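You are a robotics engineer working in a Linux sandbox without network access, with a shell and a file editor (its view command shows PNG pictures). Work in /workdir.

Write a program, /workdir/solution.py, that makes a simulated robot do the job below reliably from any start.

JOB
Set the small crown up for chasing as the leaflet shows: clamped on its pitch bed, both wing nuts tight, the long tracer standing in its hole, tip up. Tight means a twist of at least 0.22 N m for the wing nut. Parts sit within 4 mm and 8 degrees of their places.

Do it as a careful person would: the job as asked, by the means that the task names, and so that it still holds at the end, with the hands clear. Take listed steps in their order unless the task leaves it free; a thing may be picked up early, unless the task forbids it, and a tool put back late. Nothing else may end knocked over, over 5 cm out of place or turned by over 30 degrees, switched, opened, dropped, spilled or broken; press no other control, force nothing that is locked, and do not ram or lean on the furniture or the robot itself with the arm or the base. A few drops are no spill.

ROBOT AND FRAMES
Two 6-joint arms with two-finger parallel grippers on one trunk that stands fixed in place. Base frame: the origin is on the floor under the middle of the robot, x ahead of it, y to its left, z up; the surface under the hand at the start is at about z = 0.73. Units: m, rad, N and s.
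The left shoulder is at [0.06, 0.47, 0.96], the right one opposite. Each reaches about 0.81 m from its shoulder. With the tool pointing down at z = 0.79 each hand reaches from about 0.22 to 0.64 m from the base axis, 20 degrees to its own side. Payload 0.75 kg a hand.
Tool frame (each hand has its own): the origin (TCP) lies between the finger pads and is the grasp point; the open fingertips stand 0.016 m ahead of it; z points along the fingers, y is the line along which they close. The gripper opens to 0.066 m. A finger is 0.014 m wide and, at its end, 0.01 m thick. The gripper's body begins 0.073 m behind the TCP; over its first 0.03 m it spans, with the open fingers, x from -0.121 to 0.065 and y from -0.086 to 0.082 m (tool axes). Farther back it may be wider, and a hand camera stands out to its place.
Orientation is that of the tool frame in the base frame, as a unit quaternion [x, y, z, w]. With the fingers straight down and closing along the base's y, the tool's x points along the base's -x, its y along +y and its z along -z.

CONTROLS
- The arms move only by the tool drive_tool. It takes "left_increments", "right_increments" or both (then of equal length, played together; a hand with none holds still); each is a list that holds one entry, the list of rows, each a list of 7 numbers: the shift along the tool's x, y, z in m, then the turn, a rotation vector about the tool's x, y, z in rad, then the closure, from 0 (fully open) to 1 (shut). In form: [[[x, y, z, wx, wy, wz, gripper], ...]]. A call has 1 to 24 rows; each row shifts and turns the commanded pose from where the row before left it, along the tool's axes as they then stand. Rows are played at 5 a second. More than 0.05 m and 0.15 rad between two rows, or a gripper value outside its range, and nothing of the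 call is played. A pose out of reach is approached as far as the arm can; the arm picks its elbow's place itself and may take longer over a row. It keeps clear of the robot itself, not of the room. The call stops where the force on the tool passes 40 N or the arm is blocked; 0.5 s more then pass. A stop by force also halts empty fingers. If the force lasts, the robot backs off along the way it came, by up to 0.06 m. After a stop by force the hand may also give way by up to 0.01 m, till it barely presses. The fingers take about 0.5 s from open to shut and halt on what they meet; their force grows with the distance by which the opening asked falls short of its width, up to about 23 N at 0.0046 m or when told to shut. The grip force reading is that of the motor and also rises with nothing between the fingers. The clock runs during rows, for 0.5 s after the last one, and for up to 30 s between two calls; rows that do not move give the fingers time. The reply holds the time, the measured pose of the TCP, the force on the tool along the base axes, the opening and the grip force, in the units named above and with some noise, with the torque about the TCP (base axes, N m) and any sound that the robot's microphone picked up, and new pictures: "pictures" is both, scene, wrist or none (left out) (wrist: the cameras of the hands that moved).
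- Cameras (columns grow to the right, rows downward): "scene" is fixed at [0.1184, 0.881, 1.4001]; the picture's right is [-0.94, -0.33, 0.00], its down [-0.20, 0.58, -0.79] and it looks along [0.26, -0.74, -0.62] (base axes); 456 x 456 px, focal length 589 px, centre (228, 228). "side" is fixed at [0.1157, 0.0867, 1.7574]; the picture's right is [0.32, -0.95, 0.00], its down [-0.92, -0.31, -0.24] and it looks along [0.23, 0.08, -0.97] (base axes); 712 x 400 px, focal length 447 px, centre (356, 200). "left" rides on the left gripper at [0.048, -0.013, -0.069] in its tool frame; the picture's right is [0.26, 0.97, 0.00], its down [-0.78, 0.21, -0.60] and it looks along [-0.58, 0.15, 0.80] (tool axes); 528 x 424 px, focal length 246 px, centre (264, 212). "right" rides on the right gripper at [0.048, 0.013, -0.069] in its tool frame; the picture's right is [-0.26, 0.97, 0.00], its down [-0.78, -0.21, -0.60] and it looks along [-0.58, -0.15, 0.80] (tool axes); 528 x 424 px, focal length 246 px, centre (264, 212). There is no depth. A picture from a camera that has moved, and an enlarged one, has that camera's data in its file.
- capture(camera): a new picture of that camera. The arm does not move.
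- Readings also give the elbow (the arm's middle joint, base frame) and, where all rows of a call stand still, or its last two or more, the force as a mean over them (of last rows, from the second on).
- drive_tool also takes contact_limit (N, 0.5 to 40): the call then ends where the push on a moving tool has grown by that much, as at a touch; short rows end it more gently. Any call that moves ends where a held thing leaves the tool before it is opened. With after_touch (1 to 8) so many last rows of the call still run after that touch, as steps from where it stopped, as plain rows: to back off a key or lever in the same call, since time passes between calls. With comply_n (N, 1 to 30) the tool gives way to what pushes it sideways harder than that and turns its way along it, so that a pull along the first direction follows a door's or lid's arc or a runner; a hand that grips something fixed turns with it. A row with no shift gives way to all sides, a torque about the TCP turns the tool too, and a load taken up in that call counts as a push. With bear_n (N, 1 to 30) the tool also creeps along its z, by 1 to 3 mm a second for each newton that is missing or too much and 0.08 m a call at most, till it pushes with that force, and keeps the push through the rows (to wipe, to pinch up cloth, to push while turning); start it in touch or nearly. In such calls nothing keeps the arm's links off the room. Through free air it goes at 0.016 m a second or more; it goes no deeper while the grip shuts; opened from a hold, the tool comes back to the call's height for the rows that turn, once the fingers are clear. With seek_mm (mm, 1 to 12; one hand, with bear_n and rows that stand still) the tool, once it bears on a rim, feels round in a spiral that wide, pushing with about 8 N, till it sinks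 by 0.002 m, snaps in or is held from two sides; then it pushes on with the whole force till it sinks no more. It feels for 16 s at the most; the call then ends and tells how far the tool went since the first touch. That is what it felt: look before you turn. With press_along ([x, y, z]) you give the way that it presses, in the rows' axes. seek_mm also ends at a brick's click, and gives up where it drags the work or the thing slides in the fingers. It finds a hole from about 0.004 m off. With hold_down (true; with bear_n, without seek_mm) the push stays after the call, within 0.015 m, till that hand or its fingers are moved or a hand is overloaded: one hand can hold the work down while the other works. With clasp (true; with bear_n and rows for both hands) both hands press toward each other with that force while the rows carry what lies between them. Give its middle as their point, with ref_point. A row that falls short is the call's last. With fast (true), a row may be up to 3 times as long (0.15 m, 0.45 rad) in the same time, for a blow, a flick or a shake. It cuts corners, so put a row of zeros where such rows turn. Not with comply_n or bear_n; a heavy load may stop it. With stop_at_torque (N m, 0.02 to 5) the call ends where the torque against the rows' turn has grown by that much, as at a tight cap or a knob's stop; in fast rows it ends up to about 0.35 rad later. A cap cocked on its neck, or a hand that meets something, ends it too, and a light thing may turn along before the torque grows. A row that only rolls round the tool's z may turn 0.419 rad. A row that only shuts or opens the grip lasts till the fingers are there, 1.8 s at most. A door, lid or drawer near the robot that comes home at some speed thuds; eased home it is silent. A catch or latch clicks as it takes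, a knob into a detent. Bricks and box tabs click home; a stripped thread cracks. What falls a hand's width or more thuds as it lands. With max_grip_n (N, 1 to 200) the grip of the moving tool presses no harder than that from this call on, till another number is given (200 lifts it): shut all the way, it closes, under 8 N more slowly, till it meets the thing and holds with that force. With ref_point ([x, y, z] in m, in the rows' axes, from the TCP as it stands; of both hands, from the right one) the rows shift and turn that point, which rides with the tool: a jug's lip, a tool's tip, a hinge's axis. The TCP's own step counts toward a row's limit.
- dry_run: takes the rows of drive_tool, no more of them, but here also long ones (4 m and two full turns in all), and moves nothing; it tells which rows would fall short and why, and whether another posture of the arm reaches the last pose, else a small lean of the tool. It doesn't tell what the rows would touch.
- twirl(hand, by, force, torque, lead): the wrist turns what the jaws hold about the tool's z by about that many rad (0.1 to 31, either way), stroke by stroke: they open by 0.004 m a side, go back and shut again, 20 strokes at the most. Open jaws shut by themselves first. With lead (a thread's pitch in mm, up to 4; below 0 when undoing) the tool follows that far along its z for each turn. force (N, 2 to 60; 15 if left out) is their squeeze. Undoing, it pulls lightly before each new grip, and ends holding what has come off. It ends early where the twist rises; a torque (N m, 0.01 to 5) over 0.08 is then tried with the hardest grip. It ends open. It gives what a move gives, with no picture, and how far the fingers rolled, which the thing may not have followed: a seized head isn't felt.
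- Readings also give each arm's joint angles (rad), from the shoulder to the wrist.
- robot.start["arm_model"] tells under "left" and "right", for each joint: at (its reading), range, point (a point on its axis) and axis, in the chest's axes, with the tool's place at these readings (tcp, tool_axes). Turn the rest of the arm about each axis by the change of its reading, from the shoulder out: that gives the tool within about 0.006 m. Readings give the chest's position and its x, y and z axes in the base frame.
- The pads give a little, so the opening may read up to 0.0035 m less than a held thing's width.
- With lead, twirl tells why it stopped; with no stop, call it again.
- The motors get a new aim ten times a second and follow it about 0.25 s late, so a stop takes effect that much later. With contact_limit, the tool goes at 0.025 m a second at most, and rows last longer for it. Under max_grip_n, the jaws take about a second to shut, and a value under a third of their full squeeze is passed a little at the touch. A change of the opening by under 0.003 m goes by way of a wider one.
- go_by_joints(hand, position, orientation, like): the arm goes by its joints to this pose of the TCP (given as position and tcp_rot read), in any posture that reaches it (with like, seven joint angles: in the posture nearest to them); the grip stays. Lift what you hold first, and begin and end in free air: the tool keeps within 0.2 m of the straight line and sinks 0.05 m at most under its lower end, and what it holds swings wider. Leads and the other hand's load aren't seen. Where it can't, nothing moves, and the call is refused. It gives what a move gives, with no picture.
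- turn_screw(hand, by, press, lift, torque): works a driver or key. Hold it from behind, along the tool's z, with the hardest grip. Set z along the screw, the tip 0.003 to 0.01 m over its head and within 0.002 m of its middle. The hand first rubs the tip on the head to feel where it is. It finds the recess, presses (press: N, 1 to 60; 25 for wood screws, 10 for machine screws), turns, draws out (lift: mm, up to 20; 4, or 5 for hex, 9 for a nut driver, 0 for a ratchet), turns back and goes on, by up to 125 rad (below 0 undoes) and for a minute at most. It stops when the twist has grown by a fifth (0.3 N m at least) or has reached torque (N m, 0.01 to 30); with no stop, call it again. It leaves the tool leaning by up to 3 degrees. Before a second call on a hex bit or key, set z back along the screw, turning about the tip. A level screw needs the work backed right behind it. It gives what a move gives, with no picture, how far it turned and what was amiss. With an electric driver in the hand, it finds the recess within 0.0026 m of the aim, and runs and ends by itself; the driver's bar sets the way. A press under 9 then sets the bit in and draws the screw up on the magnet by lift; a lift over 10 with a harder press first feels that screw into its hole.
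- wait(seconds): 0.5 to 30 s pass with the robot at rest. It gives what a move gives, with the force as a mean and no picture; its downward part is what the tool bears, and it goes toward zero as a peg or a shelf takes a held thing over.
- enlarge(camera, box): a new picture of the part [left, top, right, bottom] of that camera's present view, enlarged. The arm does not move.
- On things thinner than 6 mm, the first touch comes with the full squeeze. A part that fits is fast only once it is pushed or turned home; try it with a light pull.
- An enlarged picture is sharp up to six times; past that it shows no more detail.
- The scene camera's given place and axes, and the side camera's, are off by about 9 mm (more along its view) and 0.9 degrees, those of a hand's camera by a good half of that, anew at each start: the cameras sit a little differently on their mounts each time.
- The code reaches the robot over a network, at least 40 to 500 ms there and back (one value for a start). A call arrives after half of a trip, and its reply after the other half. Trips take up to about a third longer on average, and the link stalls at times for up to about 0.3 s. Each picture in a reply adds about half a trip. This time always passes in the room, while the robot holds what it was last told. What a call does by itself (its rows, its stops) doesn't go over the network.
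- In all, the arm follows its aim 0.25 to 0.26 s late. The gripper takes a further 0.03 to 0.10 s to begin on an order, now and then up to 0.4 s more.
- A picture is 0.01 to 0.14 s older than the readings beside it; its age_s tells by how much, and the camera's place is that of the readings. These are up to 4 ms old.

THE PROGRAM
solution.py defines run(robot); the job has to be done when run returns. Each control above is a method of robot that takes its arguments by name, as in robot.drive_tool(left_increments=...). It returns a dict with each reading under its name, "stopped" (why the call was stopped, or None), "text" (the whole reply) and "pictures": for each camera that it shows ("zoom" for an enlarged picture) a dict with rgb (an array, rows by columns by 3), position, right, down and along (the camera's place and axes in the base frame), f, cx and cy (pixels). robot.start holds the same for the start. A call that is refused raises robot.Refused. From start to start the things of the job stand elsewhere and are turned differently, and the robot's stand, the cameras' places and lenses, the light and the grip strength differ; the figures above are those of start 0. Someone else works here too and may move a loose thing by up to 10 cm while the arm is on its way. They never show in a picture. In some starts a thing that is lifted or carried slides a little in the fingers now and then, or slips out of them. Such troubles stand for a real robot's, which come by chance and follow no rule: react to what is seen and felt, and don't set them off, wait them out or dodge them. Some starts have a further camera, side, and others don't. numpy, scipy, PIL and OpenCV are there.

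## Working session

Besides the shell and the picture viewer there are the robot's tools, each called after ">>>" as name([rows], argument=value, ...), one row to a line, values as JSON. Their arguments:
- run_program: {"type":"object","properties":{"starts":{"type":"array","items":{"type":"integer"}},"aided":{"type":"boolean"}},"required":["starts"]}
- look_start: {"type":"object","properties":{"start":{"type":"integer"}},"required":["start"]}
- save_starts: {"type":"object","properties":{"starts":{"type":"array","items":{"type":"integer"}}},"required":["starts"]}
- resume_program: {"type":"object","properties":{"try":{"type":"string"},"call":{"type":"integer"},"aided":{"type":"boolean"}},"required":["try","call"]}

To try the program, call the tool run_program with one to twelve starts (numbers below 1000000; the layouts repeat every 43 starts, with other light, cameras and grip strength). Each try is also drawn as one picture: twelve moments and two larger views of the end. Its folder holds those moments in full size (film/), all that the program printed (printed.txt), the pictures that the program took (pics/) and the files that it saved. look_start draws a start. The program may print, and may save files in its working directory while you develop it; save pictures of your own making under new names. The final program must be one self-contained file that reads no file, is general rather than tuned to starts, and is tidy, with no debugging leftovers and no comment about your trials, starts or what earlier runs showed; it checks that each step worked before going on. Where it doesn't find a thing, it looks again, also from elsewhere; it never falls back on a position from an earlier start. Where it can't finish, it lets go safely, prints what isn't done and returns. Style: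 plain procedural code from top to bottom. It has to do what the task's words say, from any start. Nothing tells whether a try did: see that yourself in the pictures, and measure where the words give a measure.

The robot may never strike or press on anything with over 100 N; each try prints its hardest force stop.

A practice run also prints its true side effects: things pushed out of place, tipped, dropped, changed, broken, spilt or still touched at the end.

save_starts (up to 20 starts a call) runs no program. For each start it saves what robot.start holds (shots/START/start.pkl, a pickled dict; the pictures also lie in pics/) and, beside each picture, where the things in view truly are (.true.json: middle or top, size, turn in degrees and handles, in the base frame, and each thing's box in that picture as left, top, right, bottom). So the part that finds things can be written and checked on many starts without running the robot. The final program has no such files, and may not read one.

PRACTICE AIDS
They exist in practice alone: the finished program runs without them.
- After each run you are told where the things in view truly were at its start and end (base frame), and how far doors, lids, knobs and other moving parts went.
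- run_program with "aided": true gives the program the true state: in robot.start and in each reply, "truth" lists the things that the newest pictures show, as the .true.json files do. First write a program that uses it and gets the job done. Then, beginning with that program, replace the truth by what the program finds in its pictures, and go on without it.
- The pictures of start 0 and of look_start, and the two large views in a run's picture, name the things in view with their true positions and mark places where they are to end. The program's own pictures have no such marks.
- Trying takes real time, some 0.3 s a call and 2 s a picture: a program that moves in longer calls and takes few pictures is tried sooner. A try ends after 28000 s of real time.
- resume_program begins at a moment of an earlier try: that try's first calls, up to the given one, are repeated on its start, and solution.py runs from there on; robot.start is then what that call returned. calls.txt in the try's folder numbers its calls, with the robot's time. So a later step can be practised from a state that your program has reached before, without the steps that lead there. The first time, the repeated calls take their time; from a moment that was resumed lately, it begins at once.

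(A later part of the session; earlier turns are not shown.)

```bash
cd /workdir && cat src/j_*.py src/k_*.py src/l_*.py src/y_*.py
```

```text
# ---------------------------------------------------------------- planning grasps and places in between

HOVER = 0.045


def open_gap(grasp, letting_go=False):
    return min(grasp['width'] + 0.006, 0.066) if letting_go else grasp['gap']


def reach_costs(hand, tools, rise):
    """How awkward these tool poses are for the arm, there and a rise higher; infinite where it cannot take them."""
    angles = [angles_for(hand, shift(z=height) @ tools) for height in (0, rise)]
    lean = np.arccos(np.clip(-tools[..., 2, 2], -1, 1))
    margin = np.minimum(*(np.minimum(at - LOWEST, HIGHEST - at) for at in angles))
    cost = (lean / 0.7) ** 2 + (np.clip(1 - margin / (0.2, 0.2, 0.35, 0.2, 0.3, 0.3), 0, None) ** 2).sum(-1)
    return np.where((margin > 0.03).all(-1) & (lean < 62 * DEG), cost, np.inf)


def room_cost(grasp, pose, parts, letting_go):
    """How cramped the open hand is at a grasp of a part in this pose; infinite where it would touch something."""
    at = pose @ grasp['tool']
    points = hand_skin(open_gap(grasp, letting_go))
    tips = points[:, 2] > 0.005
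    points = apply(at, points)
    below = min(clearance(points[tips] + (0, 0, rise), parts) - (rise > 0) * 0.002 for rise in (0, 0.006))
    around = min(clearance(points[~tips] + (0, 0, rise), parts) for rise in (0, 0.015, 0.03))
    if below < 0.0003 or around < 0.003:
        return np.inf
    return max(1 - below / 0.003, 0) ** 2 + 2 * max(1 - around / 0.012, 0) ** 2


def resting_places(thing, pose):
    """Poses in which the part, from this one, could be put down on the board or the base, clear of everything else."""
    spots = [(x, y, 0) for x in np.arange(-0.12, 0.19, 0.03) for y in np.arange(-0.33, 0.34, 0.03)]
    spots += [(x, y, 0.0316) for x in (-0.06, -0.03, 0, 0.03, 0.06) for y in (-0.055, -0.07, -0.085, -0.1)
              if np.hypot(x, y + 0.085) > 0.025]
    corners = np.array(oblong(*((-half, half) for half in thing['footprint']), 0))
    points = shape_skin(thing['shape'])
    parts = obstacles(thing)
    around = {z: [part for part in parts if part[2][2] > z + 0.002] for z in (0, 0.0316)}
    places = []
    for spot in spots:
        low, high = ((-0.077, -0.115), (0.077, -0.037)) if spot[2] else ((-0.135, -0.355), (0.205, 0.355))
        for place in turns(shift(*spot), 12):
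            under = apply(place, corners)[:, :2]
            if (under > low).all() and (under < high).all():
                places += [place @ rest for rest in thing['rests'][:1 + (pose[2, 2] < 0.5)]
                           if clearance(apply(place @ rest, points), around[spot[2]], 0.013) > 0.012]
    return places


def cheapest_way(costs, goals):
    """The cheapest chain of (pose, hand and grasp, next pose) from pose 0 to one of the poses 1 to `goals`."""
    to_go = np.full(len(costs), np.inf)
    to_go[1:goals + 1] = 0
    stages = []
    for _ in range(3 if len(costs) > goals + 1 else 1):
        setting = costs + to_go[:, None]
        target = setting.argmin(0)
        taking = costs + setting.min(0) + 2
        stages.append((taking.argmin(1), target))
        to_go = taking.min(1)
        to_go[1:goals + 1] = 0
    way, at = [], 0
    for grasp, target in reversed(stages):
        if at == 0 or at > goals:
            way.append((at, grasp[at], target[grasp[at]]))
            at = way[-1][2]
    return to_go[0], way


def plan(thing, goals, hands=HANDS, shunned=()):
    """The hand, the grasp and the pose for the part's next move toward one of the goals, and whether that is a goal."""
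    grasps, parts = thing['grasps'], obstacles(thing)
    tools = np.array([grasp['tool'] for grasp in grasps])
    own = np.tile([grasp['cost'] for grasp in grasps], 2) / 2
    best, floors = None, {}
    for staged in (False, True):
        poses = np.array([thing['pose'], *goals, *(resting_places(thing, thing['pose']) if staged else [])])
        costs = own + np.hstack([reach_costs(hand, poses[:, None] @ tools, HOVER) for hand in HANDS])
        for k, hand in enumerate(HANDS):
            if hand not in hands:
                costs[1:len(goals) + 1, k * len(grasps):(k + 1) * len(grasps)] = np.inf
        for place, pose in enumerate(poses[1 + len(goals):], 1 + len(goals)):
            key = tuple(pose[2].round(4))
            if key not in floors:
                top = 0.0316 * (apply(pose, shape_skin(thing['shape']))[:, 2].min() > 0.02)
                floor = placed_parts([block((-900, 900), (-900, 900), (-90, 0))], shift(z=top))
                floors[key] = np.tile([room_cost(grasp, pose, floor, False) for grasp in grasps], 2)
            costs[place] += floors[key]
        for hand, grasp in shunned:
            costs[0, HANDS.index(hand) * len(grasps) + grasp] += 1.5
        rooms = {}
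        for _ in range(1500):
            cost, way = cheapest_way(costs, len(goals))
            new = {(pose, k % len(grasps)) for start, k, end in way for pose in (start, end)} - set(rooms)
            if not new or cost == np.inf:
                break
            for pose, k in new:
                rooms[pose, k] = room_cost(grasps[k], poses[pose], parts, 0 < pose <= len(goals))
                counted = floors[tuple(poses[pose][2].round(4))][k] if pose > len(goals) else 0
                costs[pose, k::len(grasps)] += max(rooms[pose, k] - counted, 0)
        if cost < np.inf and not new:
            _, k, end = way[0]
            best = dict(hand=HANDS[k // len(grasps)], grasp=k % len(grasps), pose=poses[end], last=end <= len(goals),
                        cost=cost)
            if cost < 4.3:
                break
    return best


# ---------------------------------------------------------------- picking up and putting down

def rise(hand, by=HOVER):
    slide(hand, shift(z=by) @ tool(hand), 0.008, rest=1)


def held_pose(hand):
    return tool(hand) @ ARMS[hand]['held']['in_hand']


def still_held(hand):
    """Tells whether the fingers still hold their part; if not, notes that it has to be looked for."""
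    thing = ARMS[hand]['held']
    if thing is not None and NOW[hand + '_finger_gap'] < 0.3 * thing['grasp']['width']:
        thing['last'] = middle_of(thing, held_pose(hand)) * (1, 1, 0) + (0, 0, 0.015)
        ARMS[hand]['held'] = None
    return ARMS[hand]['held'] is not None


def check_held(hand, view=None):
    """Finds anew how the held part sits in the fingers; tells whether that could be seen."""
    view = view or snap(hand)
    if not still_held(hand):
        return False
    thing, pinch = ARMS[hand]['held'], view['tool'] @ shift(*PINCH)
    spread = spread_of(view['tool'], (3, 1, 3), (2, 6, 2))
    near = close_up(hand, view, corners_of(thing, view['tool'] @ thing['in_hand']), min(thing['zoom'], 2))
    for shifts, swings in (((0,), (0,)), ((-0.005, 0, 0.005), (-36, -24, -12, 0, 12, 24, 36))):
        starts = [pinch @ shift(x, 0, z) @ spin(1, swing * DEG) @ shift(*-PINCH) @ thing['in_hand']
                  for x in shifts for z in shifts for swing in swings]
        fits = match(view, thing, starts, spread, (16, 8, 4, 3))
        score, pose = match(near, thing, [pose for _, pose in fits[:3]], spread, (12, 6, 4, 3))[0]
        if score > thing['sure']:
            break
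    if score > 0.7 * thing['sure']:
        thing['in_hand'] = inv(view['tool']) @ pose
    return score > 0.7 * thing['sure']


def take(hand, thing, grasp):
    """Picks the part up; tells whether it is in the hand."""
    arm = ARMS[hand]
    park(OTHER[hand])
    arm['grip'] = grip_for(open_gap(grasp))
    if not travel(hand, shift(z=HOVER) @ thing['pose'] @ grasp['tool']) or not confirm(hand, thing):
        return False
    pose = thing['pose']
    goal = pose @ grasp['tool']
    if not has_room(hand, goal, open_gap(grasp), thing):
        return False
    slide(hand, shift(z=0.021) @ goal, 0.008, rest=1)
    if lower(hand, goal, PINCH) > 0.0035:
        rise(hand)
        look_round(goal[:3, 3])
        return False
    set_grip(hand, 1.0)
    if not -0.005 < NOW[hand + '_finger_gap'] - grasp['width'] < 0.004:
        set_grip(hand, grip_for(open_gap(grasp)))
        rise(hand)
        forget(thing)
        return False
    off = between(inv(grasp['tool']), inv(tool(hand)) @ pose) * (1, 0, 1, 0, 1, 0)
    thing.update(in_hand=nudged(inv(grasp['tool']), off), grasp=grasp, taken=pose, pose=None, seated=False)
    arm['held'] = thing
    rise(hand)
    return still_held(hand)


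def has_room(hand, pose, gap, but=None):
    """Whether the arm reaches this pose of the tool, and the hover over it, without pressing on anything."""
    return (in_range(angles_for(hand, np.array([pose, shift(z=HOVER) @ pose]))).all()
            and clearance(apply(pose, hand_skin(gap)), obstacles(but)) > -0.002)


def let_go(hand):
    """Opens the fingers as far as there is room, and lifts the hand off."""
    thing, gap = ARMS[hand]['held'], ARMS[hand]['held']['grasp']['gap']
    if clearance(apply(tool(hand), hand_skin(gap)), obstacles()) < 0:
        gap = open_gap(thing['grasp'], True)
    thing['pose'], ARMS[hand]['held'] = held_pose(hand), None
    set_grip(hand, grip_for(gap))
    rise(hand)


def carry_over(hand, poses):
    """Carries the held part over the first of the poses that suits the way it sits in the fingers; returns that."""
    thing, gap = ARMS[hand]['held'], NOW[hand + '_finger_gap']
    for _ in range(3):
        pose = next((pose for pose in poses if has_room(hand, pose @ inv(thing['in_hand']), gap)), None)
        if pose is None or not still_held(hand):
            return None
        if travel(hand, shift(z=HOVER) @ pose @ inv(thing['in_hand'])):
            before, view = thing['in_hand'], snap(hand)
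            sight_base(hand, view)
            if not check_held(hand, view):
                return None
            change = between(before, thing['in_hand'])
            if norm(change[:3]) < 0.004 and norm(change[3:]) < 5 * DEG:
                return pose
    return None


def sink(hand, pose, mouth=0.0):
    """Lowers the held part from over a pose, letting it be guided below the mouth; returns how far above it stays."""
    thing = ARMS[hand]['held']
    goal = pose @ inv(thing['in_hand'])
    slide(hand, shift(z=max(mouth + 0.016, 0.021)) @ goal, 0.008, rest=1)
    return lower(hand, shift(z=-0.001) @ goal, apply(thing['in_hand'], thing['foot']), mouth - 0.004) - 0.001


def put_down(hand, pose=None):
    """Lays the held part down: in this pose if it can, else where it came from or in the nearest free place."""
    thing = ARMS[hand]['held']
    places = sorted(resting_places(thing, thing['taken']), key=lambda place: norm(between(thing['taken'], place)))
    places = [thing['taken'], *places] if pose is None else [pose, thing['taken'], *places]
    for _ in range(4):
        pose = next((pose for pose in places if has_room(hand, pose @ inv(thing['in_hand']), 0.01)), thing['taken'])
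        arrived = travel(hand, shift(z=HOVER) @ pose @ inv(thing['in_hand']))
        check_held(hand)
        if arrived and still_held(hand) and sink(hand, pose) < 0.005 or not still_held(hand):
            break
        rise(hand, 0.02)
        places = [place for place in places if norm(place[:3, 3] - pose[:3, 3]) > 0.05]
    else:
        sink(hand, shift(z=-0.1) @ held_pose(hand))
    if still_held(hand):
        let_go(hand)
        thing['pose'] = pose


def insert(hand, goals):
    """Sets the held part into the first goal that suits, and lets go; tells whether it went in."""
    thing = ARMS[hand]['held']
    for x, y in ((0, 0), (0, 0), (0, 0), (1, 0), (-1, 0), (0, 1), (0, -1)):
        pose = carry_over(hand, goals)
        if pose is None:
            return False
        left = sink(hand, shift(x * 0.0012, y * 0.0012) @ pose, thing['mouth'])
        if not still_held(hand):
            return False
        if left < thing['play'] and check_held(hand) and is_at(thing, held_pose(hand), pose, thing['play']):
            let_go(hand)
            thing['pose'] = pose
            return True
        if not still_held(hand):
            return False
        rise(hand, HOVER - left)
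    return False


def is_at(thing, pose, goal, play=0.0):
    """Whether the part in this pose sits in the goal, or no more than `play` straight over it."""
    off = apply(pose, thing['marks']) - apply(goal, thing['marks'])
    return norm(off[:, :2]).max() < thing['leeway'] and np.abs(off[:, 2] - play / 2).max() < 0.0025 + play / 2


def seat(thing, goals, hands=HANDS):
    """Brings the part into one of its goals by as many moves as it takes; returns the hand that did it, or None."""
    shunned = []
    for _ in range(14):
        if not find([thing]):
            return None
        move = plan(thing, goals, hands, shunned)
        if move is None:
            look_round(middle_of(thing, thing['pose']))
            move = thing['pose'] is not None and plan(thing, goals, hands, shunned)
            if not move:
                return None
        hand, lay = move['hand'], thing['pose']
        if not take(hand, thing, thing['grasps'][move['grasp']]):
            if thing['pose'] is not None and norm(between(lay, thing['pose'])[:3]) < 0.005:
                shunned.append((hand, move['grasp']))
        elif not (check_held(hand) and move['last']):
            if still_held(hand):
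                put_down(hand, None if move['last'] else move['pose'])
        elif insert(hand, sorted(goals, key=lambda goal: norm(between(goal, move['pose'])))):
            goal = thing['pose']
            thing['seated'] = confirm(hand, thing) and is_at(thing, thing['pose'], goal)
            if thing['seated']:
                return hand
        elif still_held(hand):
            shunned.append((hand, move['grasp']))
            put_down(hand)
    return None


# ---------------------------------------------------------------- turning the wing nuts

# The fingers stand as a loose cage on both sides of the wings, and the wrist sweeps these round half a turn a stroke.
CAGE, WIDE, STROKE_END, CAGE_POINT = 0.023, 0.054, 2.9, (0, 0, 0.011)
NUT_STARTED, NUT_HOME, TIGHT = 0.1225, 0.1157, 0.36


def twist(hand):
    """The torque against a clockwise turn of the wrist, its own friction included."""
    return -np.array(NOW[hand + '_torque']) @ read_tool(hand)[:3, 2]


def wrist_angle(hand):
    return SIDE[hand] * read_angles(hand)[5]


def turning_pose(hand, nut_pose):
    """The pose, as upright as the arm allows and square to the wings, from which a stroke begins; None if too far."""
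    place = nut_pose[:3, 3]
    for lean in np.arange(0, 23, 2) * DEG:
        tips = max(place[2] + 0.007, 0.118 + 0.027 * np.sin(lean))
        pose = shift(*place[:2], tips + 0.005) @ spin(2, heading(hand, place)) @ spin(1, -lean) @ DOWN
        pose = pose @ shift(z=-CAGE_POINT[2])
        angles = angles_for(hand, pose)
        if in_range(angles) and angles[2] > 0.62:
            wings, angle = nut_pose[:3, 0] @ pose[:3, :2], SIDE[hand] * angles[5]
            return pose @ spin(2, (angle + np.arctan2(wings[1], wings[0]) + 2.6) % np.pi - 2.6 - angle)
    return None


def see_nut(hand, nut, stud):
    """Finds the nut's height and the way of its wings; tells whether it is still upright on its stud."""
    view = snap(hand)
    starts = [shift(*stud, nut['pose'][2, 3]) @ spin(2, angle * DEG) for angle in range(0, 180, 15)]
    fits = match(view, nut, starts, spread_of(np.eye(4), (1, 1, 1.5), (1.5, 1.5, 10)), (16, 8, 4, 3))
    score, pose = fits[0]
    if score > 0.8 * nut['sure'] and norm(pose[:2, 3] - stud) < 0.003:
        nut['pose'] = shift(*stud, pose[2, 3]) @ spin(2, np.arctan2(pose[1, 0], pose[0, 0]))
    return score > 0.8 * nut['sure'] and norm(pose[:2, 3] - stud) < 0.003


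def stroke(hand, gently):
    """Sweeps the wings round, in small steps once they resist; returns the twist that they resisted with."""
    set_grip(hand, grip_for(CAGE))
    roll(hand, wrist_angle(hand) + 0.35)
    free = twist(hand)
    if not gently:
        roll(hand, STROKE_END, 0.17, stop_at_torque=0.18)
    while twist(hand) - free < TIGHT and wrist_angle(hand) < STROKE_END - 0.1:
        if not play(hand, [ARMS[hand]['aim'] @ spin(2, 0.08)], rest=1):
            break
    resisted = twist(hand) - free
    if resisted > 0.1:
        roll(hand, wrist_angle(hand) - 0.15)
    set_grip(hand, grip_for(WIDE))
    return resisted


def tighten(hand, nut, stud):
    """Turns the nut down its stud till it is tight; tells whether it is."""
    park(OTHER[hand])
    ARMS[hand]['grip'] = grip_for(WIDE)
    if not travel(hand, shift(z=HOVER) @ turning_pose(hand, nut['pose'])) or not see_nut(hand, nut, stud):
        return False
    slide(hand, shift(z=0.021) @ turning_pose(hand, nut['pose']), 0.008, rest=1)
    lower(hand, turning_pose(hand, nut['pose']), CAGE_POINT)
    gently, nut['tight'] = nut['tight'], False
    for _ in range(24):
        resisted = stroke(hand, gently)
        gently = resisted > 0.1
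        roll(hand, wrist_angle(hand) - 3.9 if wrist_angle(hand) > 1.3 else -2.6)
        if not see_nut(hand, nut, stud):
            break
        if resisted >= TIGHT:
            nut['tight'] = abs(nut['pose'][2, 3] - NUT_HOME) < 0.002
            break
        pose = turning_pose(hand, nut['pose'])
        angle = SIDE[hand] * angles_for(hand, pose)[5]
        if abs(angle - wrist_angle(hand)) > 0.1:
            roll(hand, angle)
        settle(hand, pose @ spin(2, wrist_angle(hand) - angle), 0.002, 2, CAGE_POINT)
    rise(hand)
    return nut['tight']


def fasten(stud):
    """Puts a loose nut on this stud and tightens it; returns the hand and the nut, or None."""
    goals = turns(shift(*stud, NUT_STARTED), 24)
    hands = [hand for hand in HANDS if turning_pose(hand, shift(*stud, NUT_HOME)) is not None]
    loose = [thing for thing in THINGS.values() if thing['kind'] == 'nut' and not thing['seated']]
    if not hands:
        return None
    find(loose)
    nut = min(loose, key=lambda nut: np.inf if nut['pose'] is None else norm(nut['pose'][:2, 3] - stud))
    for _ in range(4):
        hand = seat(nut, goals, hands)
        if hand is None:
            return None
        for _ in range(2):
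            if tighten(hand, nut, stud):
                return hand, nut
            if not confirm(hand, nut) or nut['pose'][2, 3] > NUT_STARTED - 0.001:
                break
        else:
            return None
        nut['seated'] = False
    return None


# ---------------------------------------------------------------- the job

GOALS = {'bed': [shift(0, 0.0245, 0.0237)], 'crown': [shift(0, 0.0198, 0.0702) @ spin(2, 90 * DEG) @ LYING],
         'bar': turns(shift(0, 0.046, 0.103), 2), 'tracer': turns(shift(0, -0.085, 0.0583), 4)}


def get_ready(start):
    """Finds the base, learns the arms' errors and finds the loose parts; returns what went wrong, or None."""
    set_up_arms(start)
    THINGS.clear()
    for name in ('bed', 'crown', 'bar', 'nut', 'other nut', 'tracer'):
        new_thing(name, name.split()[-1])
    if not find_base(start):
        return 'the clamp was not found'
    if not all(calibrate(hand) for hand in HANDS):
        return 'the clamp was not seen well enough'
    find(list(THINGS.values()))
    return None


def clamp_crown():
    """Steps 2 to 4 of the leaflet; returns what went wrong, or None."""
    for name in ('bed', 'crown', 'bar'):
        if seat(THINGS[name], GOALS[name]) is None:
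            return f'the {name} is not in its place'
    return None


def fasten_nuts():
    """Step 5 of the leaflet; returns what went wrong, or None."""
    studs = np.array(STUDS) * MM
    first = fasten(studs[1])
    if first is None or fasten(studs[0]) is None:
        return 'a wing nut is not on its stud and tight'
    return None if tighten(*first, studs[1]) else 'the first wing nut has come loose'


def stand_tracer():
    """Step 6 of the leaflet; returns what went wrong, or None."""
    return None if seat(THINGS['tracer'], GOALS['tracer']) else 'the tracer does not stand in its hole'
```

```bash
cd /workdir && cat exp/harness.py exp/aid.py exp/full.py && cat dev.py vw.py an19.py an41.py tab2.py
```

```text
# ================= dev harness
import pickle, time, os, traceback, warnings
warnings.simplefilter('ignore')
np.set_printoptions(precision=2, suppress=True, linewidth=200)
LOG = []; COUNT = {'n': 0}; VIEWS = []; TRUTH = {}
_call = call
def call(control, **a):
    r = _call(control, **a); COUNT['n'] += 1
    LOG.append((control, a, {k: v for k, v in r.items() if k != 'pictures'}))
    if r.get('stopped'): print('  [%d %s] STOP' % (COUNT['n'], control), r['stopped'])
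    if r.get('truth'): TRUTH['last'] = r['truth']
    return r
_read_view = read_view
def read_view(hand, picture):
    v = _read_view(hand, picture)
    VIEWS.append(dict(new=1, hand=hand, n=COUNT['n'], rgb=picture['rgb'], f=picture['f'], cx=picture['cx'], cy=picture['cy'], shot=v['shot'], gap=NOW[hand + '_finger_gap'], errors=ARMS[hand]['errors'].copy(), foot=ARMS[hand]['foot'].copy(), board=v['board'], mount=ARMS[hand]['mount'],
        things={k: (None if t['pose'] is None else t['pose'].copy()) for k, t in THINGS.items()}, truth=TRUTH.get('last'),
        held=None if ARMS[hand]['held'] is None else (ARMS[hand]['held']['name'], ARMS[hand]['held']['in_hand'].copy())))
    return v
def checkpoint(name):
    pickle.dump((ARMS, THINGS, {k: v for k, v in NOW.items() if k != 'pictures'}, COUNT['n'], TRUTH), open(f'ck_{name}.pkl', 'wb'))
    print('CK', name, 'call', COUNT['n'])
def restore(path):
    a, t, n, COUNT['n'], tr = pickle.load(open('/workdir/runs/' + path, 'rb'))
    ARMS.update(a); THINGS.update(t); NOW.update(n); TRUTH.update(tr)
def fmt(pose):
    return '%s %s' % ((pose[:3, 3] * 1e3).round(1), Rotation.from_matrix(pose[:3, :3]).as_euler('xyz', degrees=True).round(1))
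def show(hand, tag=''):
    print(tag, '#%d t%.0f' % (COUNT['n'], NOW['clock']), fmt(tool(hand) @ inv(DOWN)), 'F', NOW[hand + '_force'], 'T', NOW[hand + '_torque'], 'gap', NOW[hand + '_finger_gap'], NOW[hand + '_gripper_force'])
def run(robot):
    ROBOT['robot'] = robot
    if robot.start.get('truth'): TRUTH['start'] = TRUTH['last'] = robot.start['truth']
    try:
        main(robot)
    except Exception:
        print(traceback.format_exc())
    for v in VIEWS: v['rgb'] = cv2.imencode('.png', v['rgb'])[1]
    pickle.dump((LOG, VIEWS), open('log.pkl', 'wb'))
def tpose(t):
    c=[u for u in TRUTH['start'] if u['name']=='chasing clamp'][0]['centre']
    A=shift(*(np.array(t['centre'])-[c[0],c[1],.745])); y=t.get('yaw',0)*DEG
    k={'pitch bed':'bed','clamp bar':'bar','wing nut':'nut','long tracer':'tracer','small pitch-filled crown':'crown'}.get(t['name'])
    return k,A
def tr(thing,pose=None):
    if 'start' not in TRUTH or not any(u['name']=='chasing clamp' for u in TRUTH['start']): return ''
    c=[(tpose(t)[1][:3,3],t) for t in TRUTH['last'] if tpose(t)[0]==thing['kind']]
    if not c: return 'T none'
    m=middle_of(thing,pose) if pose is not None else thing['last'] if thing['last'] is not None else np.zeros(3)
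    p,t=min(c,key=lambda a:norm(a[0]-m))
    return 'T%s y%s t%s'%((p*1e3).round().astype(int) if pose is None else ((m-p)*1e3).round(1),t.get('yaw'),t.get('tilt'))
def P(*a): print('#%d'%COUNT['n'],*a)
def tag(name):
    if VIEWS: VIEWS[-1].setdefault('tags',[]).append(name)
LAST={}
_match=match
def match(view,thing,*a):
    r=_match(view,thing,*a); LAST['score']=r[0][0] if r else 0; LAST['pose']=r[0][1] if r else None; return r
_refit=refit
def refit(hand,view,thing,fits):
    r=_refit(hand,view,thing,fits); LAST['score'],LAST['pose']=r[1:]; return r
_study=study
def study(hand,view,thing,place):
    r=_study(hand,view,thing,place); tag('study '+thing['name']); VIEWS[-1]['fit']=(thing['kind'],LAST['pose'])
    P(' study',thing['name'],'s%.2f'%LAST['score'],'NONE %s'%(place*1e3).round() if r is None else fmt(r),tr(thing,r)); return r
_confirm=confirm
def confirm(hand,thing,view=None):
    a=thing['pose']; r=_confirm(hand,thing,view); tag('confirm '+thing['name']); VIEWS[-1]['fit']=(thing['kind'],LAST['pose']); d=between(a,LAST['pose'])
    P(' confirm',thing['name'],r or 'FAIL','s%.2f'%LAST['score'],'moved',(d[:3]*1e3).round(1),(d[3:]/DEG).round(1),tr(thing,thing['pose'])); return r
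_ch=check_held
def check_held(hand,view=None):
    t=ARMS[hand]['held']; a=t['in_hand'].copy(); ok=_ch(hand,view); tag('held '+t['name']); VIEWS[-1]['fit']=(t['kind'],LAST['pose'])
    d=between(a,t['in_hand']); P('  held',ok or 'FAIL','s%.2f'%LAST['score'],'moved',(d[:3]*1e3).round(1),(d[3:]/DEG).round(1),'gap',NOW[hand+'_finger_gap'],'at',fmt(tool(hand)@t['in_hand']),tr(t,tool(hand)@t['in_hand'])); return ok
_sh=still_held
def still_held(hand):
    t=ARMS[hand]['held']; r=_sh(hand)
    if t is not None and not r: P('  LOST',t['name'],(t['last']*1e3).round())
    return r
_sb=sight_base
def sight_base(hand,view):
    c=view['camera'].copy(); ok=_sb(hand,view)
    if ARMS[hand]['held'] is not None: P('  sight',hand,ok,(between(c,view['camera'])*1e3).round(1))
    return ok
_lo=lower
def lower(hand,goal,point,*a,**k):
    n=COUNT['n']; m=_lo(hand,goal,point,*a,**k)
    P('  lower',COUNT['n']-n,((apply(tool(hand),point)-apply(goal,point))*1e3).round(1),(between(goal,tool(hand))[3:]/DEG).round(1),'F',NOW[hand+'_force']); return m
_plan=plan
def plan(thing,*a):
    t0=time.time(); p=_plan(thing,*a); P('plan',thing['name'],p and (p['hand'],p['grasp'],fmt(p['pose']),bool(p['last']),round(float(p['cost']),1)),'%.1fs'%(time.time()-t0)); return p
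_take=take
def take(hand,thing,grasp):
    r=_take(hand,thing,grasp)
    if not r: P(' TAKE FAILED',thing['name'],NOW[hand+'_finger_gap'])
    return r
_travel=travel
def travel(hand,goal,**k):
    n=COUNT['n']; r=_travel(hand,goal,**k)
    if not r: P(' TRAVEL FAILED',hand,fmt(goal@inv(DOWN)),angles_for(hand,goal),'no route' if n==COUNT['n'] else NOW['text'][-200:] if not NOW['stopped'] else '')
    return r
_put_down=put_down
def put_down(hand,pose=None):
    P(' put_down','BACK' if pose is None else ''); return _put_down(hand,pose)
_seat=seat
def seat(thing,*a):
    r=_seat(thing,*a); P('SEAT',thing['name'],r or 'FAILED','t',NOW['clock']); checkpoint(thing['name'].replace(' ','_')); return r
_stroke=stroke
def stroke(hand,gently):
    a=wrist_angle(hand); p=(apply(tool(hand),CAGE_POINT)*1e3).round(1); r=_stroke(hand,gently); LAST['stroke']='stroke %s %.2f>%.2f tw %.2f'%(p,a,wrist_angle(hand),r); return r
_see_nut=see_nut
def see_nut(hand,nut,stud):
    r=_see_nut(hand,nut,stud); tag('see '+nut['name']); VIEWS[-1]['fit']=('nut',LAST['pose'])
    P('  ',LAST.pop('stroke',''),'see',r or 'FAIL','s%.2f'%LAST['score'],fmt(LAST['pose']),tr(nut,nut['pose'])); return r
_tighten=tighten
def tighten(hand,nut,stud):
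    r=_tighten(hand,nut,stud); P('TIGHTEN',nut['name'],r or 'FAILED','t',NOW['clock']); checkpoint('tight_'+nut['name'].replace(' ','_')); return r
def main(robot):
    fault = get_ready(robot.start); checkpoint('ready')
    fault = fault or clamp_crown() or fasten_nuts() or stand_tracer()
    for hand in HANDS: park(hand)
    print('RESULT', fault, 'calls', COUNT['n'], 't', NOW['clock'])
import glob,os,pickle,sys
for f in sorted(glob.glob('/workdir/src/[a-y]_*.py')): exec(compile(open(f).read(),f,'exec'))
from mont import mont
from plot import plot
import devlib as dl
from vis0 import pics
np.set_printoptions(precision=3,suppress=True,linewidth=200)
def overlay(view,items,scale=1,cols=((0,255,0),(255,0,255),(0,255,255),(255,255,0),(255,0,0))):
    im=cv2.resize(np.clip(view['rgb'],0,255).astype(np.uint8),None,fx=scale,fy=scale,interpolation=cv2.INTER_CUBIC)
    for k,(shape,pose) in enumerate(items):
        px=edge_points(view,shape,pose,3/scale)[0]
        for u,v in np.round((px+.5)*scale-.5).astype(int): im[v,u]=cols[k%len(cols)]
    return im
def offline_calib(s,n=None):
    """calibrate ARMS from cams.pkl sightings of start s"""
    out=pickle.load(open('cams.pkl','rb'))[s]
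    st=pickle.load(open(f'shots/{s}/start.pkl','rb')); set_up_arms(st); B=out[0]['B']
    for h in HANDS:
        ARMS[h]['foot']=inv(B)@ARMS[h]['foot']
        for o in [o for o in out if o['h']==h and o['sc']>.68 and o['n']>200][:n]:
            C=shift(*-ARMS[h]['shoulder'])@B@o['C0']
            w=np.linalg.inv(np.linalg.inv(o['info'])+WOBBLE)
            ARMS[h]['sightings'].append(((o['q'],inv(links(h,o['q'])[-1])@C),o['C'],w))
        learn_errors(h); learn_errors(h)
def offview(p):
    h=p['cam']; NOW.update(p['r']); q=read_angles(h)
    return make_view(p,true_camera(h,(q,inv(links(h,q)[-1])@read_camera(h,p)),ARMS[h]['errors']))
import fit0
def sheet(p,C,O,U,V,ur,vr,res=.0002,grid=.01,gam=.6): return fit0.sheet(p,C,O,U,V,ur,vr,res,grid,gam)
def offview(p):
    h=p['cam']; NOW.update(p['r']); q=read_angles(h)
    v=make_view(p,true_camera(h,(q,inv(links(h,q)[-1])@read_camera(h,p)),ARMS[h]['errors']))
    v['hiding']=fingers_at(v['camera']@inv(mount(h)),NOW[h+'_finger_gap']); return v
def true_poses(s,th=None):
    from tab2 import truth
    c=[t for t in truth(s) if t['name']=='chasing clamp'][0]['centre']; out=[]
    for t in th or truth(s):
        A=shift(*(np.array(t['centre'])-[c[0],c[1],.745])); y=t.get('yaw',0)*DEG
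        if t['name']=='pitch bed': out.append(('bed',A@spin(2,y+90*DEG)@shift(z=-.015)))
        if t['name']=='clamp bar': out.append(('bar',A@spin(2,y+90*DEG)@shift(z=-.0045)))
        if t['name']=='wing nut': out.append(('nut',A@spin(2,y)@shift(z=-.011)))
        if t['name']=='long tracer': out.append(('tracer',A@spin(1,90*DEG)))
        if t['name'].startswith('small pitch'): out.append(('crown',A@spin(2,y)@spin(0,-90*DEG)))
    return out
SHAPES=dict(bed=BED,bar=BAR,nut=NUT,tracer=TRACER,crown=CROWN)
def crop(v,shape,pose,size=300,pad=1.15,gam=.7,extra=[]):
    px=project(v,apply(pose,np.vstack([p['corners'] for p in shape]))); c=(px.min(0)+px.max(0))/2; k=size/((px.max(0)-px.min(0)).max()*pad)
    M=np.array([[k,0,size/2-k*c[0]],[0,k,size/2-k*c[1]]])
    w=dict(v,rgb=255*(np.clip(cv2.warpAffine(v['rgb'],M,(size,size),flags=cv2.INTER_CUBIC),0,255)/255)**gam,f=v['f']*k,centre=v['centre']*k+M[:,2])
    return overlay(w,[(shape,pose)]+extra)
def load(run):
    L,V=pickle.load(open(f'/workdir/runs/{run}/log.pkl','rb'))
    for v in V:
        if v['rgb'].ndim<3: v['rgb']=cv2.imdecode(v['rgb'],1)
    return L,V
def revive(V,late=None,old=False):
    """view from a harness record; late = record whose calibration is used"""
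    h=V['hand']; C=late or V
    ARMS.setdefault(h,dict(held=None)).update(errors=C['errors'],foot=C['foot'],mount=V['mount'],board=V['board'],held=None); ARMS.setdefault(OTHER[h],dict(held=None))
    NOW[h+'_finger_gap']=V['gap']; v=make_view(V,None); v['shot']=V['shot']; aim_view(h,v); v['board']=V['board'].copy()
    if not V.get('new'): v['board'][1]-=v['board'][0]
    return v
def rect(v,frame,xs,ys,res=.00025,gam=.6,grid_=.01):
    P=apply(frame,grid(xs,ys,0,res)); im=255*(np.clip(sample(v['rgb'],project(v,P)),0,255)/255)**gam
    im=np.ascontiguousarray(im.astype(np.uint8))
    if grid_:
        for x in np.arange(np.ceil(xs[0]/grid_),xs[1]/grid_):
            for y in np.arange(np.ceil(ys[0]/grid_),ys[1]/grid_):
                cv2.circle(im,(int(round((y*grid_-ys[0])/res)),int(round((x*grid_-xs[0])/res))),2 if x==0 or y==0 else 1,(0,255,0) if x==0 or y==0 else (255,255,0),-1)
    return im
"""vw.py run n [n ...]: the views taken at these calls, with the fit drawn (plain view before a zoom too)"""
from dev import *
L,V=load(sys.argv[1]); ims=[];lab=[]
for n in map(int,sys.argv[2:]):
    k=max(i for i,v in enumerate(V) if v['n']<=n); v=V[k]
    for u in ([V[k-1]] if v['f']>300 else [])+[v]:
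        w=revive(u); f=v.get('fit')
        w['rgb']=255*(np.clip(w['rgb'],0,255)/255)**.7
        ims.append(cv2.resize(overlay(w,[(KINDS[f[0]]['shape'],f[1])] if f and f[1] is not None else []),(528,424))); lab.append('%d %s'%(u['n'],v.get('tags','')))
mont(ims,4 if len(ims)>6 else 3 if len(ims)!=4 else 2,'pics/m.png',.75 if len(ims)>6 else 1,labels=lab)
from dev import *
from tab2 import truth
import time
def fake(s):
    st=pickle.load(open(f'shots/{s}/start.pkl','rb')); set_up_arms(st); THINGS.clear()
    c=[t for t in truth(s) if t['name']=='chasing clamp'][0]['centre']
    for h in HANDS: ARMS[h]['foot']=shift(-c[0],-c[1],-.745)@ARMS[h]['foot']
    n=0
    for t in truth(s):
        A=shift(*(np.array(t['centre'])-[c[0],c[1],.745])); y=t.get('yaw',0)*DEG
        if t['name']=='pitch bed': new_thing('bed','bed')['pose']=A@spin(2,y+90*DEG)@shift(z=-.015)
        if t['name']=='clamp bar': new_thing('bar','bar')['pose']=A@spin(2,y+90*DEG)@shift(z=-.004)
        if t['name']=='wing nut':
            n+=1; new_thing('nut%d'%n,'nut')['pose']=A@spin(2,y)@spin(0,t.get('tilt',0)*DEG)@shift(z=-.011)
        if t['name']=='long tracer': new_thing('tracer','tracer')['pose']=A@LYING
        if t['name'].startswith('small pitch'): new_thing('crown','crown')['pose']=A@spin(2,90*DEG)@LYING
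    return c
GOALS=dict(bed=[shift(0,.0245,.0237)],crown=[shift(0,.0198,.0702)@spin(2,90*DEG)@LYING],bar=turns(shift(0,.046,.103),2),nut1=turns(shift(.068,.046,.1225),24),nut2=turns(shift(-.068,.046,.1225),24),tracer=turns(shift(0,-.085,.059),4))
if __name__=='__main__':
  for s in map(int,sys.argv[1:]):
    c=fake(s); print(s,c[:2])
    for n,g in GOALS.items():
        t=THINGS[n]; txt=''; t0=time.time()
        for k in range(4):
            p=plan(t,g)
            if p is None: txt+=' NONE'; t['pose']=g[0]; break
            G=t['grasps'][p['grasp']]
            lean=lambda P:round(np.arccos(np.clip(-(P@G['tool'])[2,2],-1,1))/DEG)
            txt+=' | %s w%d l%d>%d c%.1f'%(p['hand'][0],G['width']*1e3,lean(t['pose']),lean(p['pose']),p['cost'])
            t['pose']=p['pose']
            if p['last']: break
            txt+=' @%s'%(p['pose'][:3,3]*1e3).round().astype(int).tolist()
        print('  ',n,txt,'%.1fs'%(time.time()-t0))
from an19 import *
s=int(sys.argv[1]); name=sys.argv[2]; fake(s)
for n,g in GOALS.items():
    if n==name: break
    THINGS[n]['pose']=g[0]
t=THINGS[name]; parts=obstacles(t)
names=['ROOM%d'%i for i in range(len(ROOM))]+['BASE%d'%i for i,p in enumerate(BASE) if p['faces'] is not None]+['STAND']*len(STANDS)+['TRUNK']*len(TRUNK)
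for k,g in enumerate(t['grasps']):
    at=t['pose']@g['tool']; rc=[float(reach_costs(h,at[None],HOVER)[0]) for h in HANDS]
    if min(rc)<np.inf:
        pts=apply(at,hand_skin(open_gap(g))); cl=[min(clearance(pts+(0,0,r),[p]) for r in (0,.015,.03)) for p in parts]
        print(k,'w%d'%(g['width']*1e3),'lean %d'%(np.arccos(-at[2,2])/DEG),np.round(rc,1),'room %.1f'%room_cost(g,t['pose'],parts,False),[(names[i] if i<len(names) else 'thing',round(c*1e3,1)) for i,c in enumerate(cl) if c<.003])
import json,glob,pickle,os
import numpy as np
def truth(s):
    th={}
    for f in glob.glob(f'shots/{s}/pics/*.true.json'):
        for t in json.load(open(f))['things']:
            th[(t['name'],tuple(t['centre']))]=t
    return [th[k] for k in sorted(th)]
if __name__=='__main__':
  for s in range(48):
    th=truth(s)
    d=pickle.load(open(f'shots/{s}/start.pkl','rb'))
    g=lambda n:[t for t in th if t['name']==n]
    c=g('chasing clamp')[0]; c0=np.array(c['centre'][:2])
    f=lambda t:'(%.3f %.3f z%.3f y%d t%d)'%(*(np.array(t['centre'][:2])-c0),t['centre'][2],t['yaw'],t['tilt'])
    print(s,'S' if 'side' in d['pictures'] else '-',c['centre'],c['yaw'],'bed',*map(f,g('pitch bed')),'bar',*map(f,g('clamp bar')),'nut',*map(f,g('wing nut')), '|',*map(f,g('long tracer')),*map(f,g('small pitch-filled crown')))
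  names=set()
  for s in range(48):
    names|={t['name'] for t in truth(s)}
  print(names)
```

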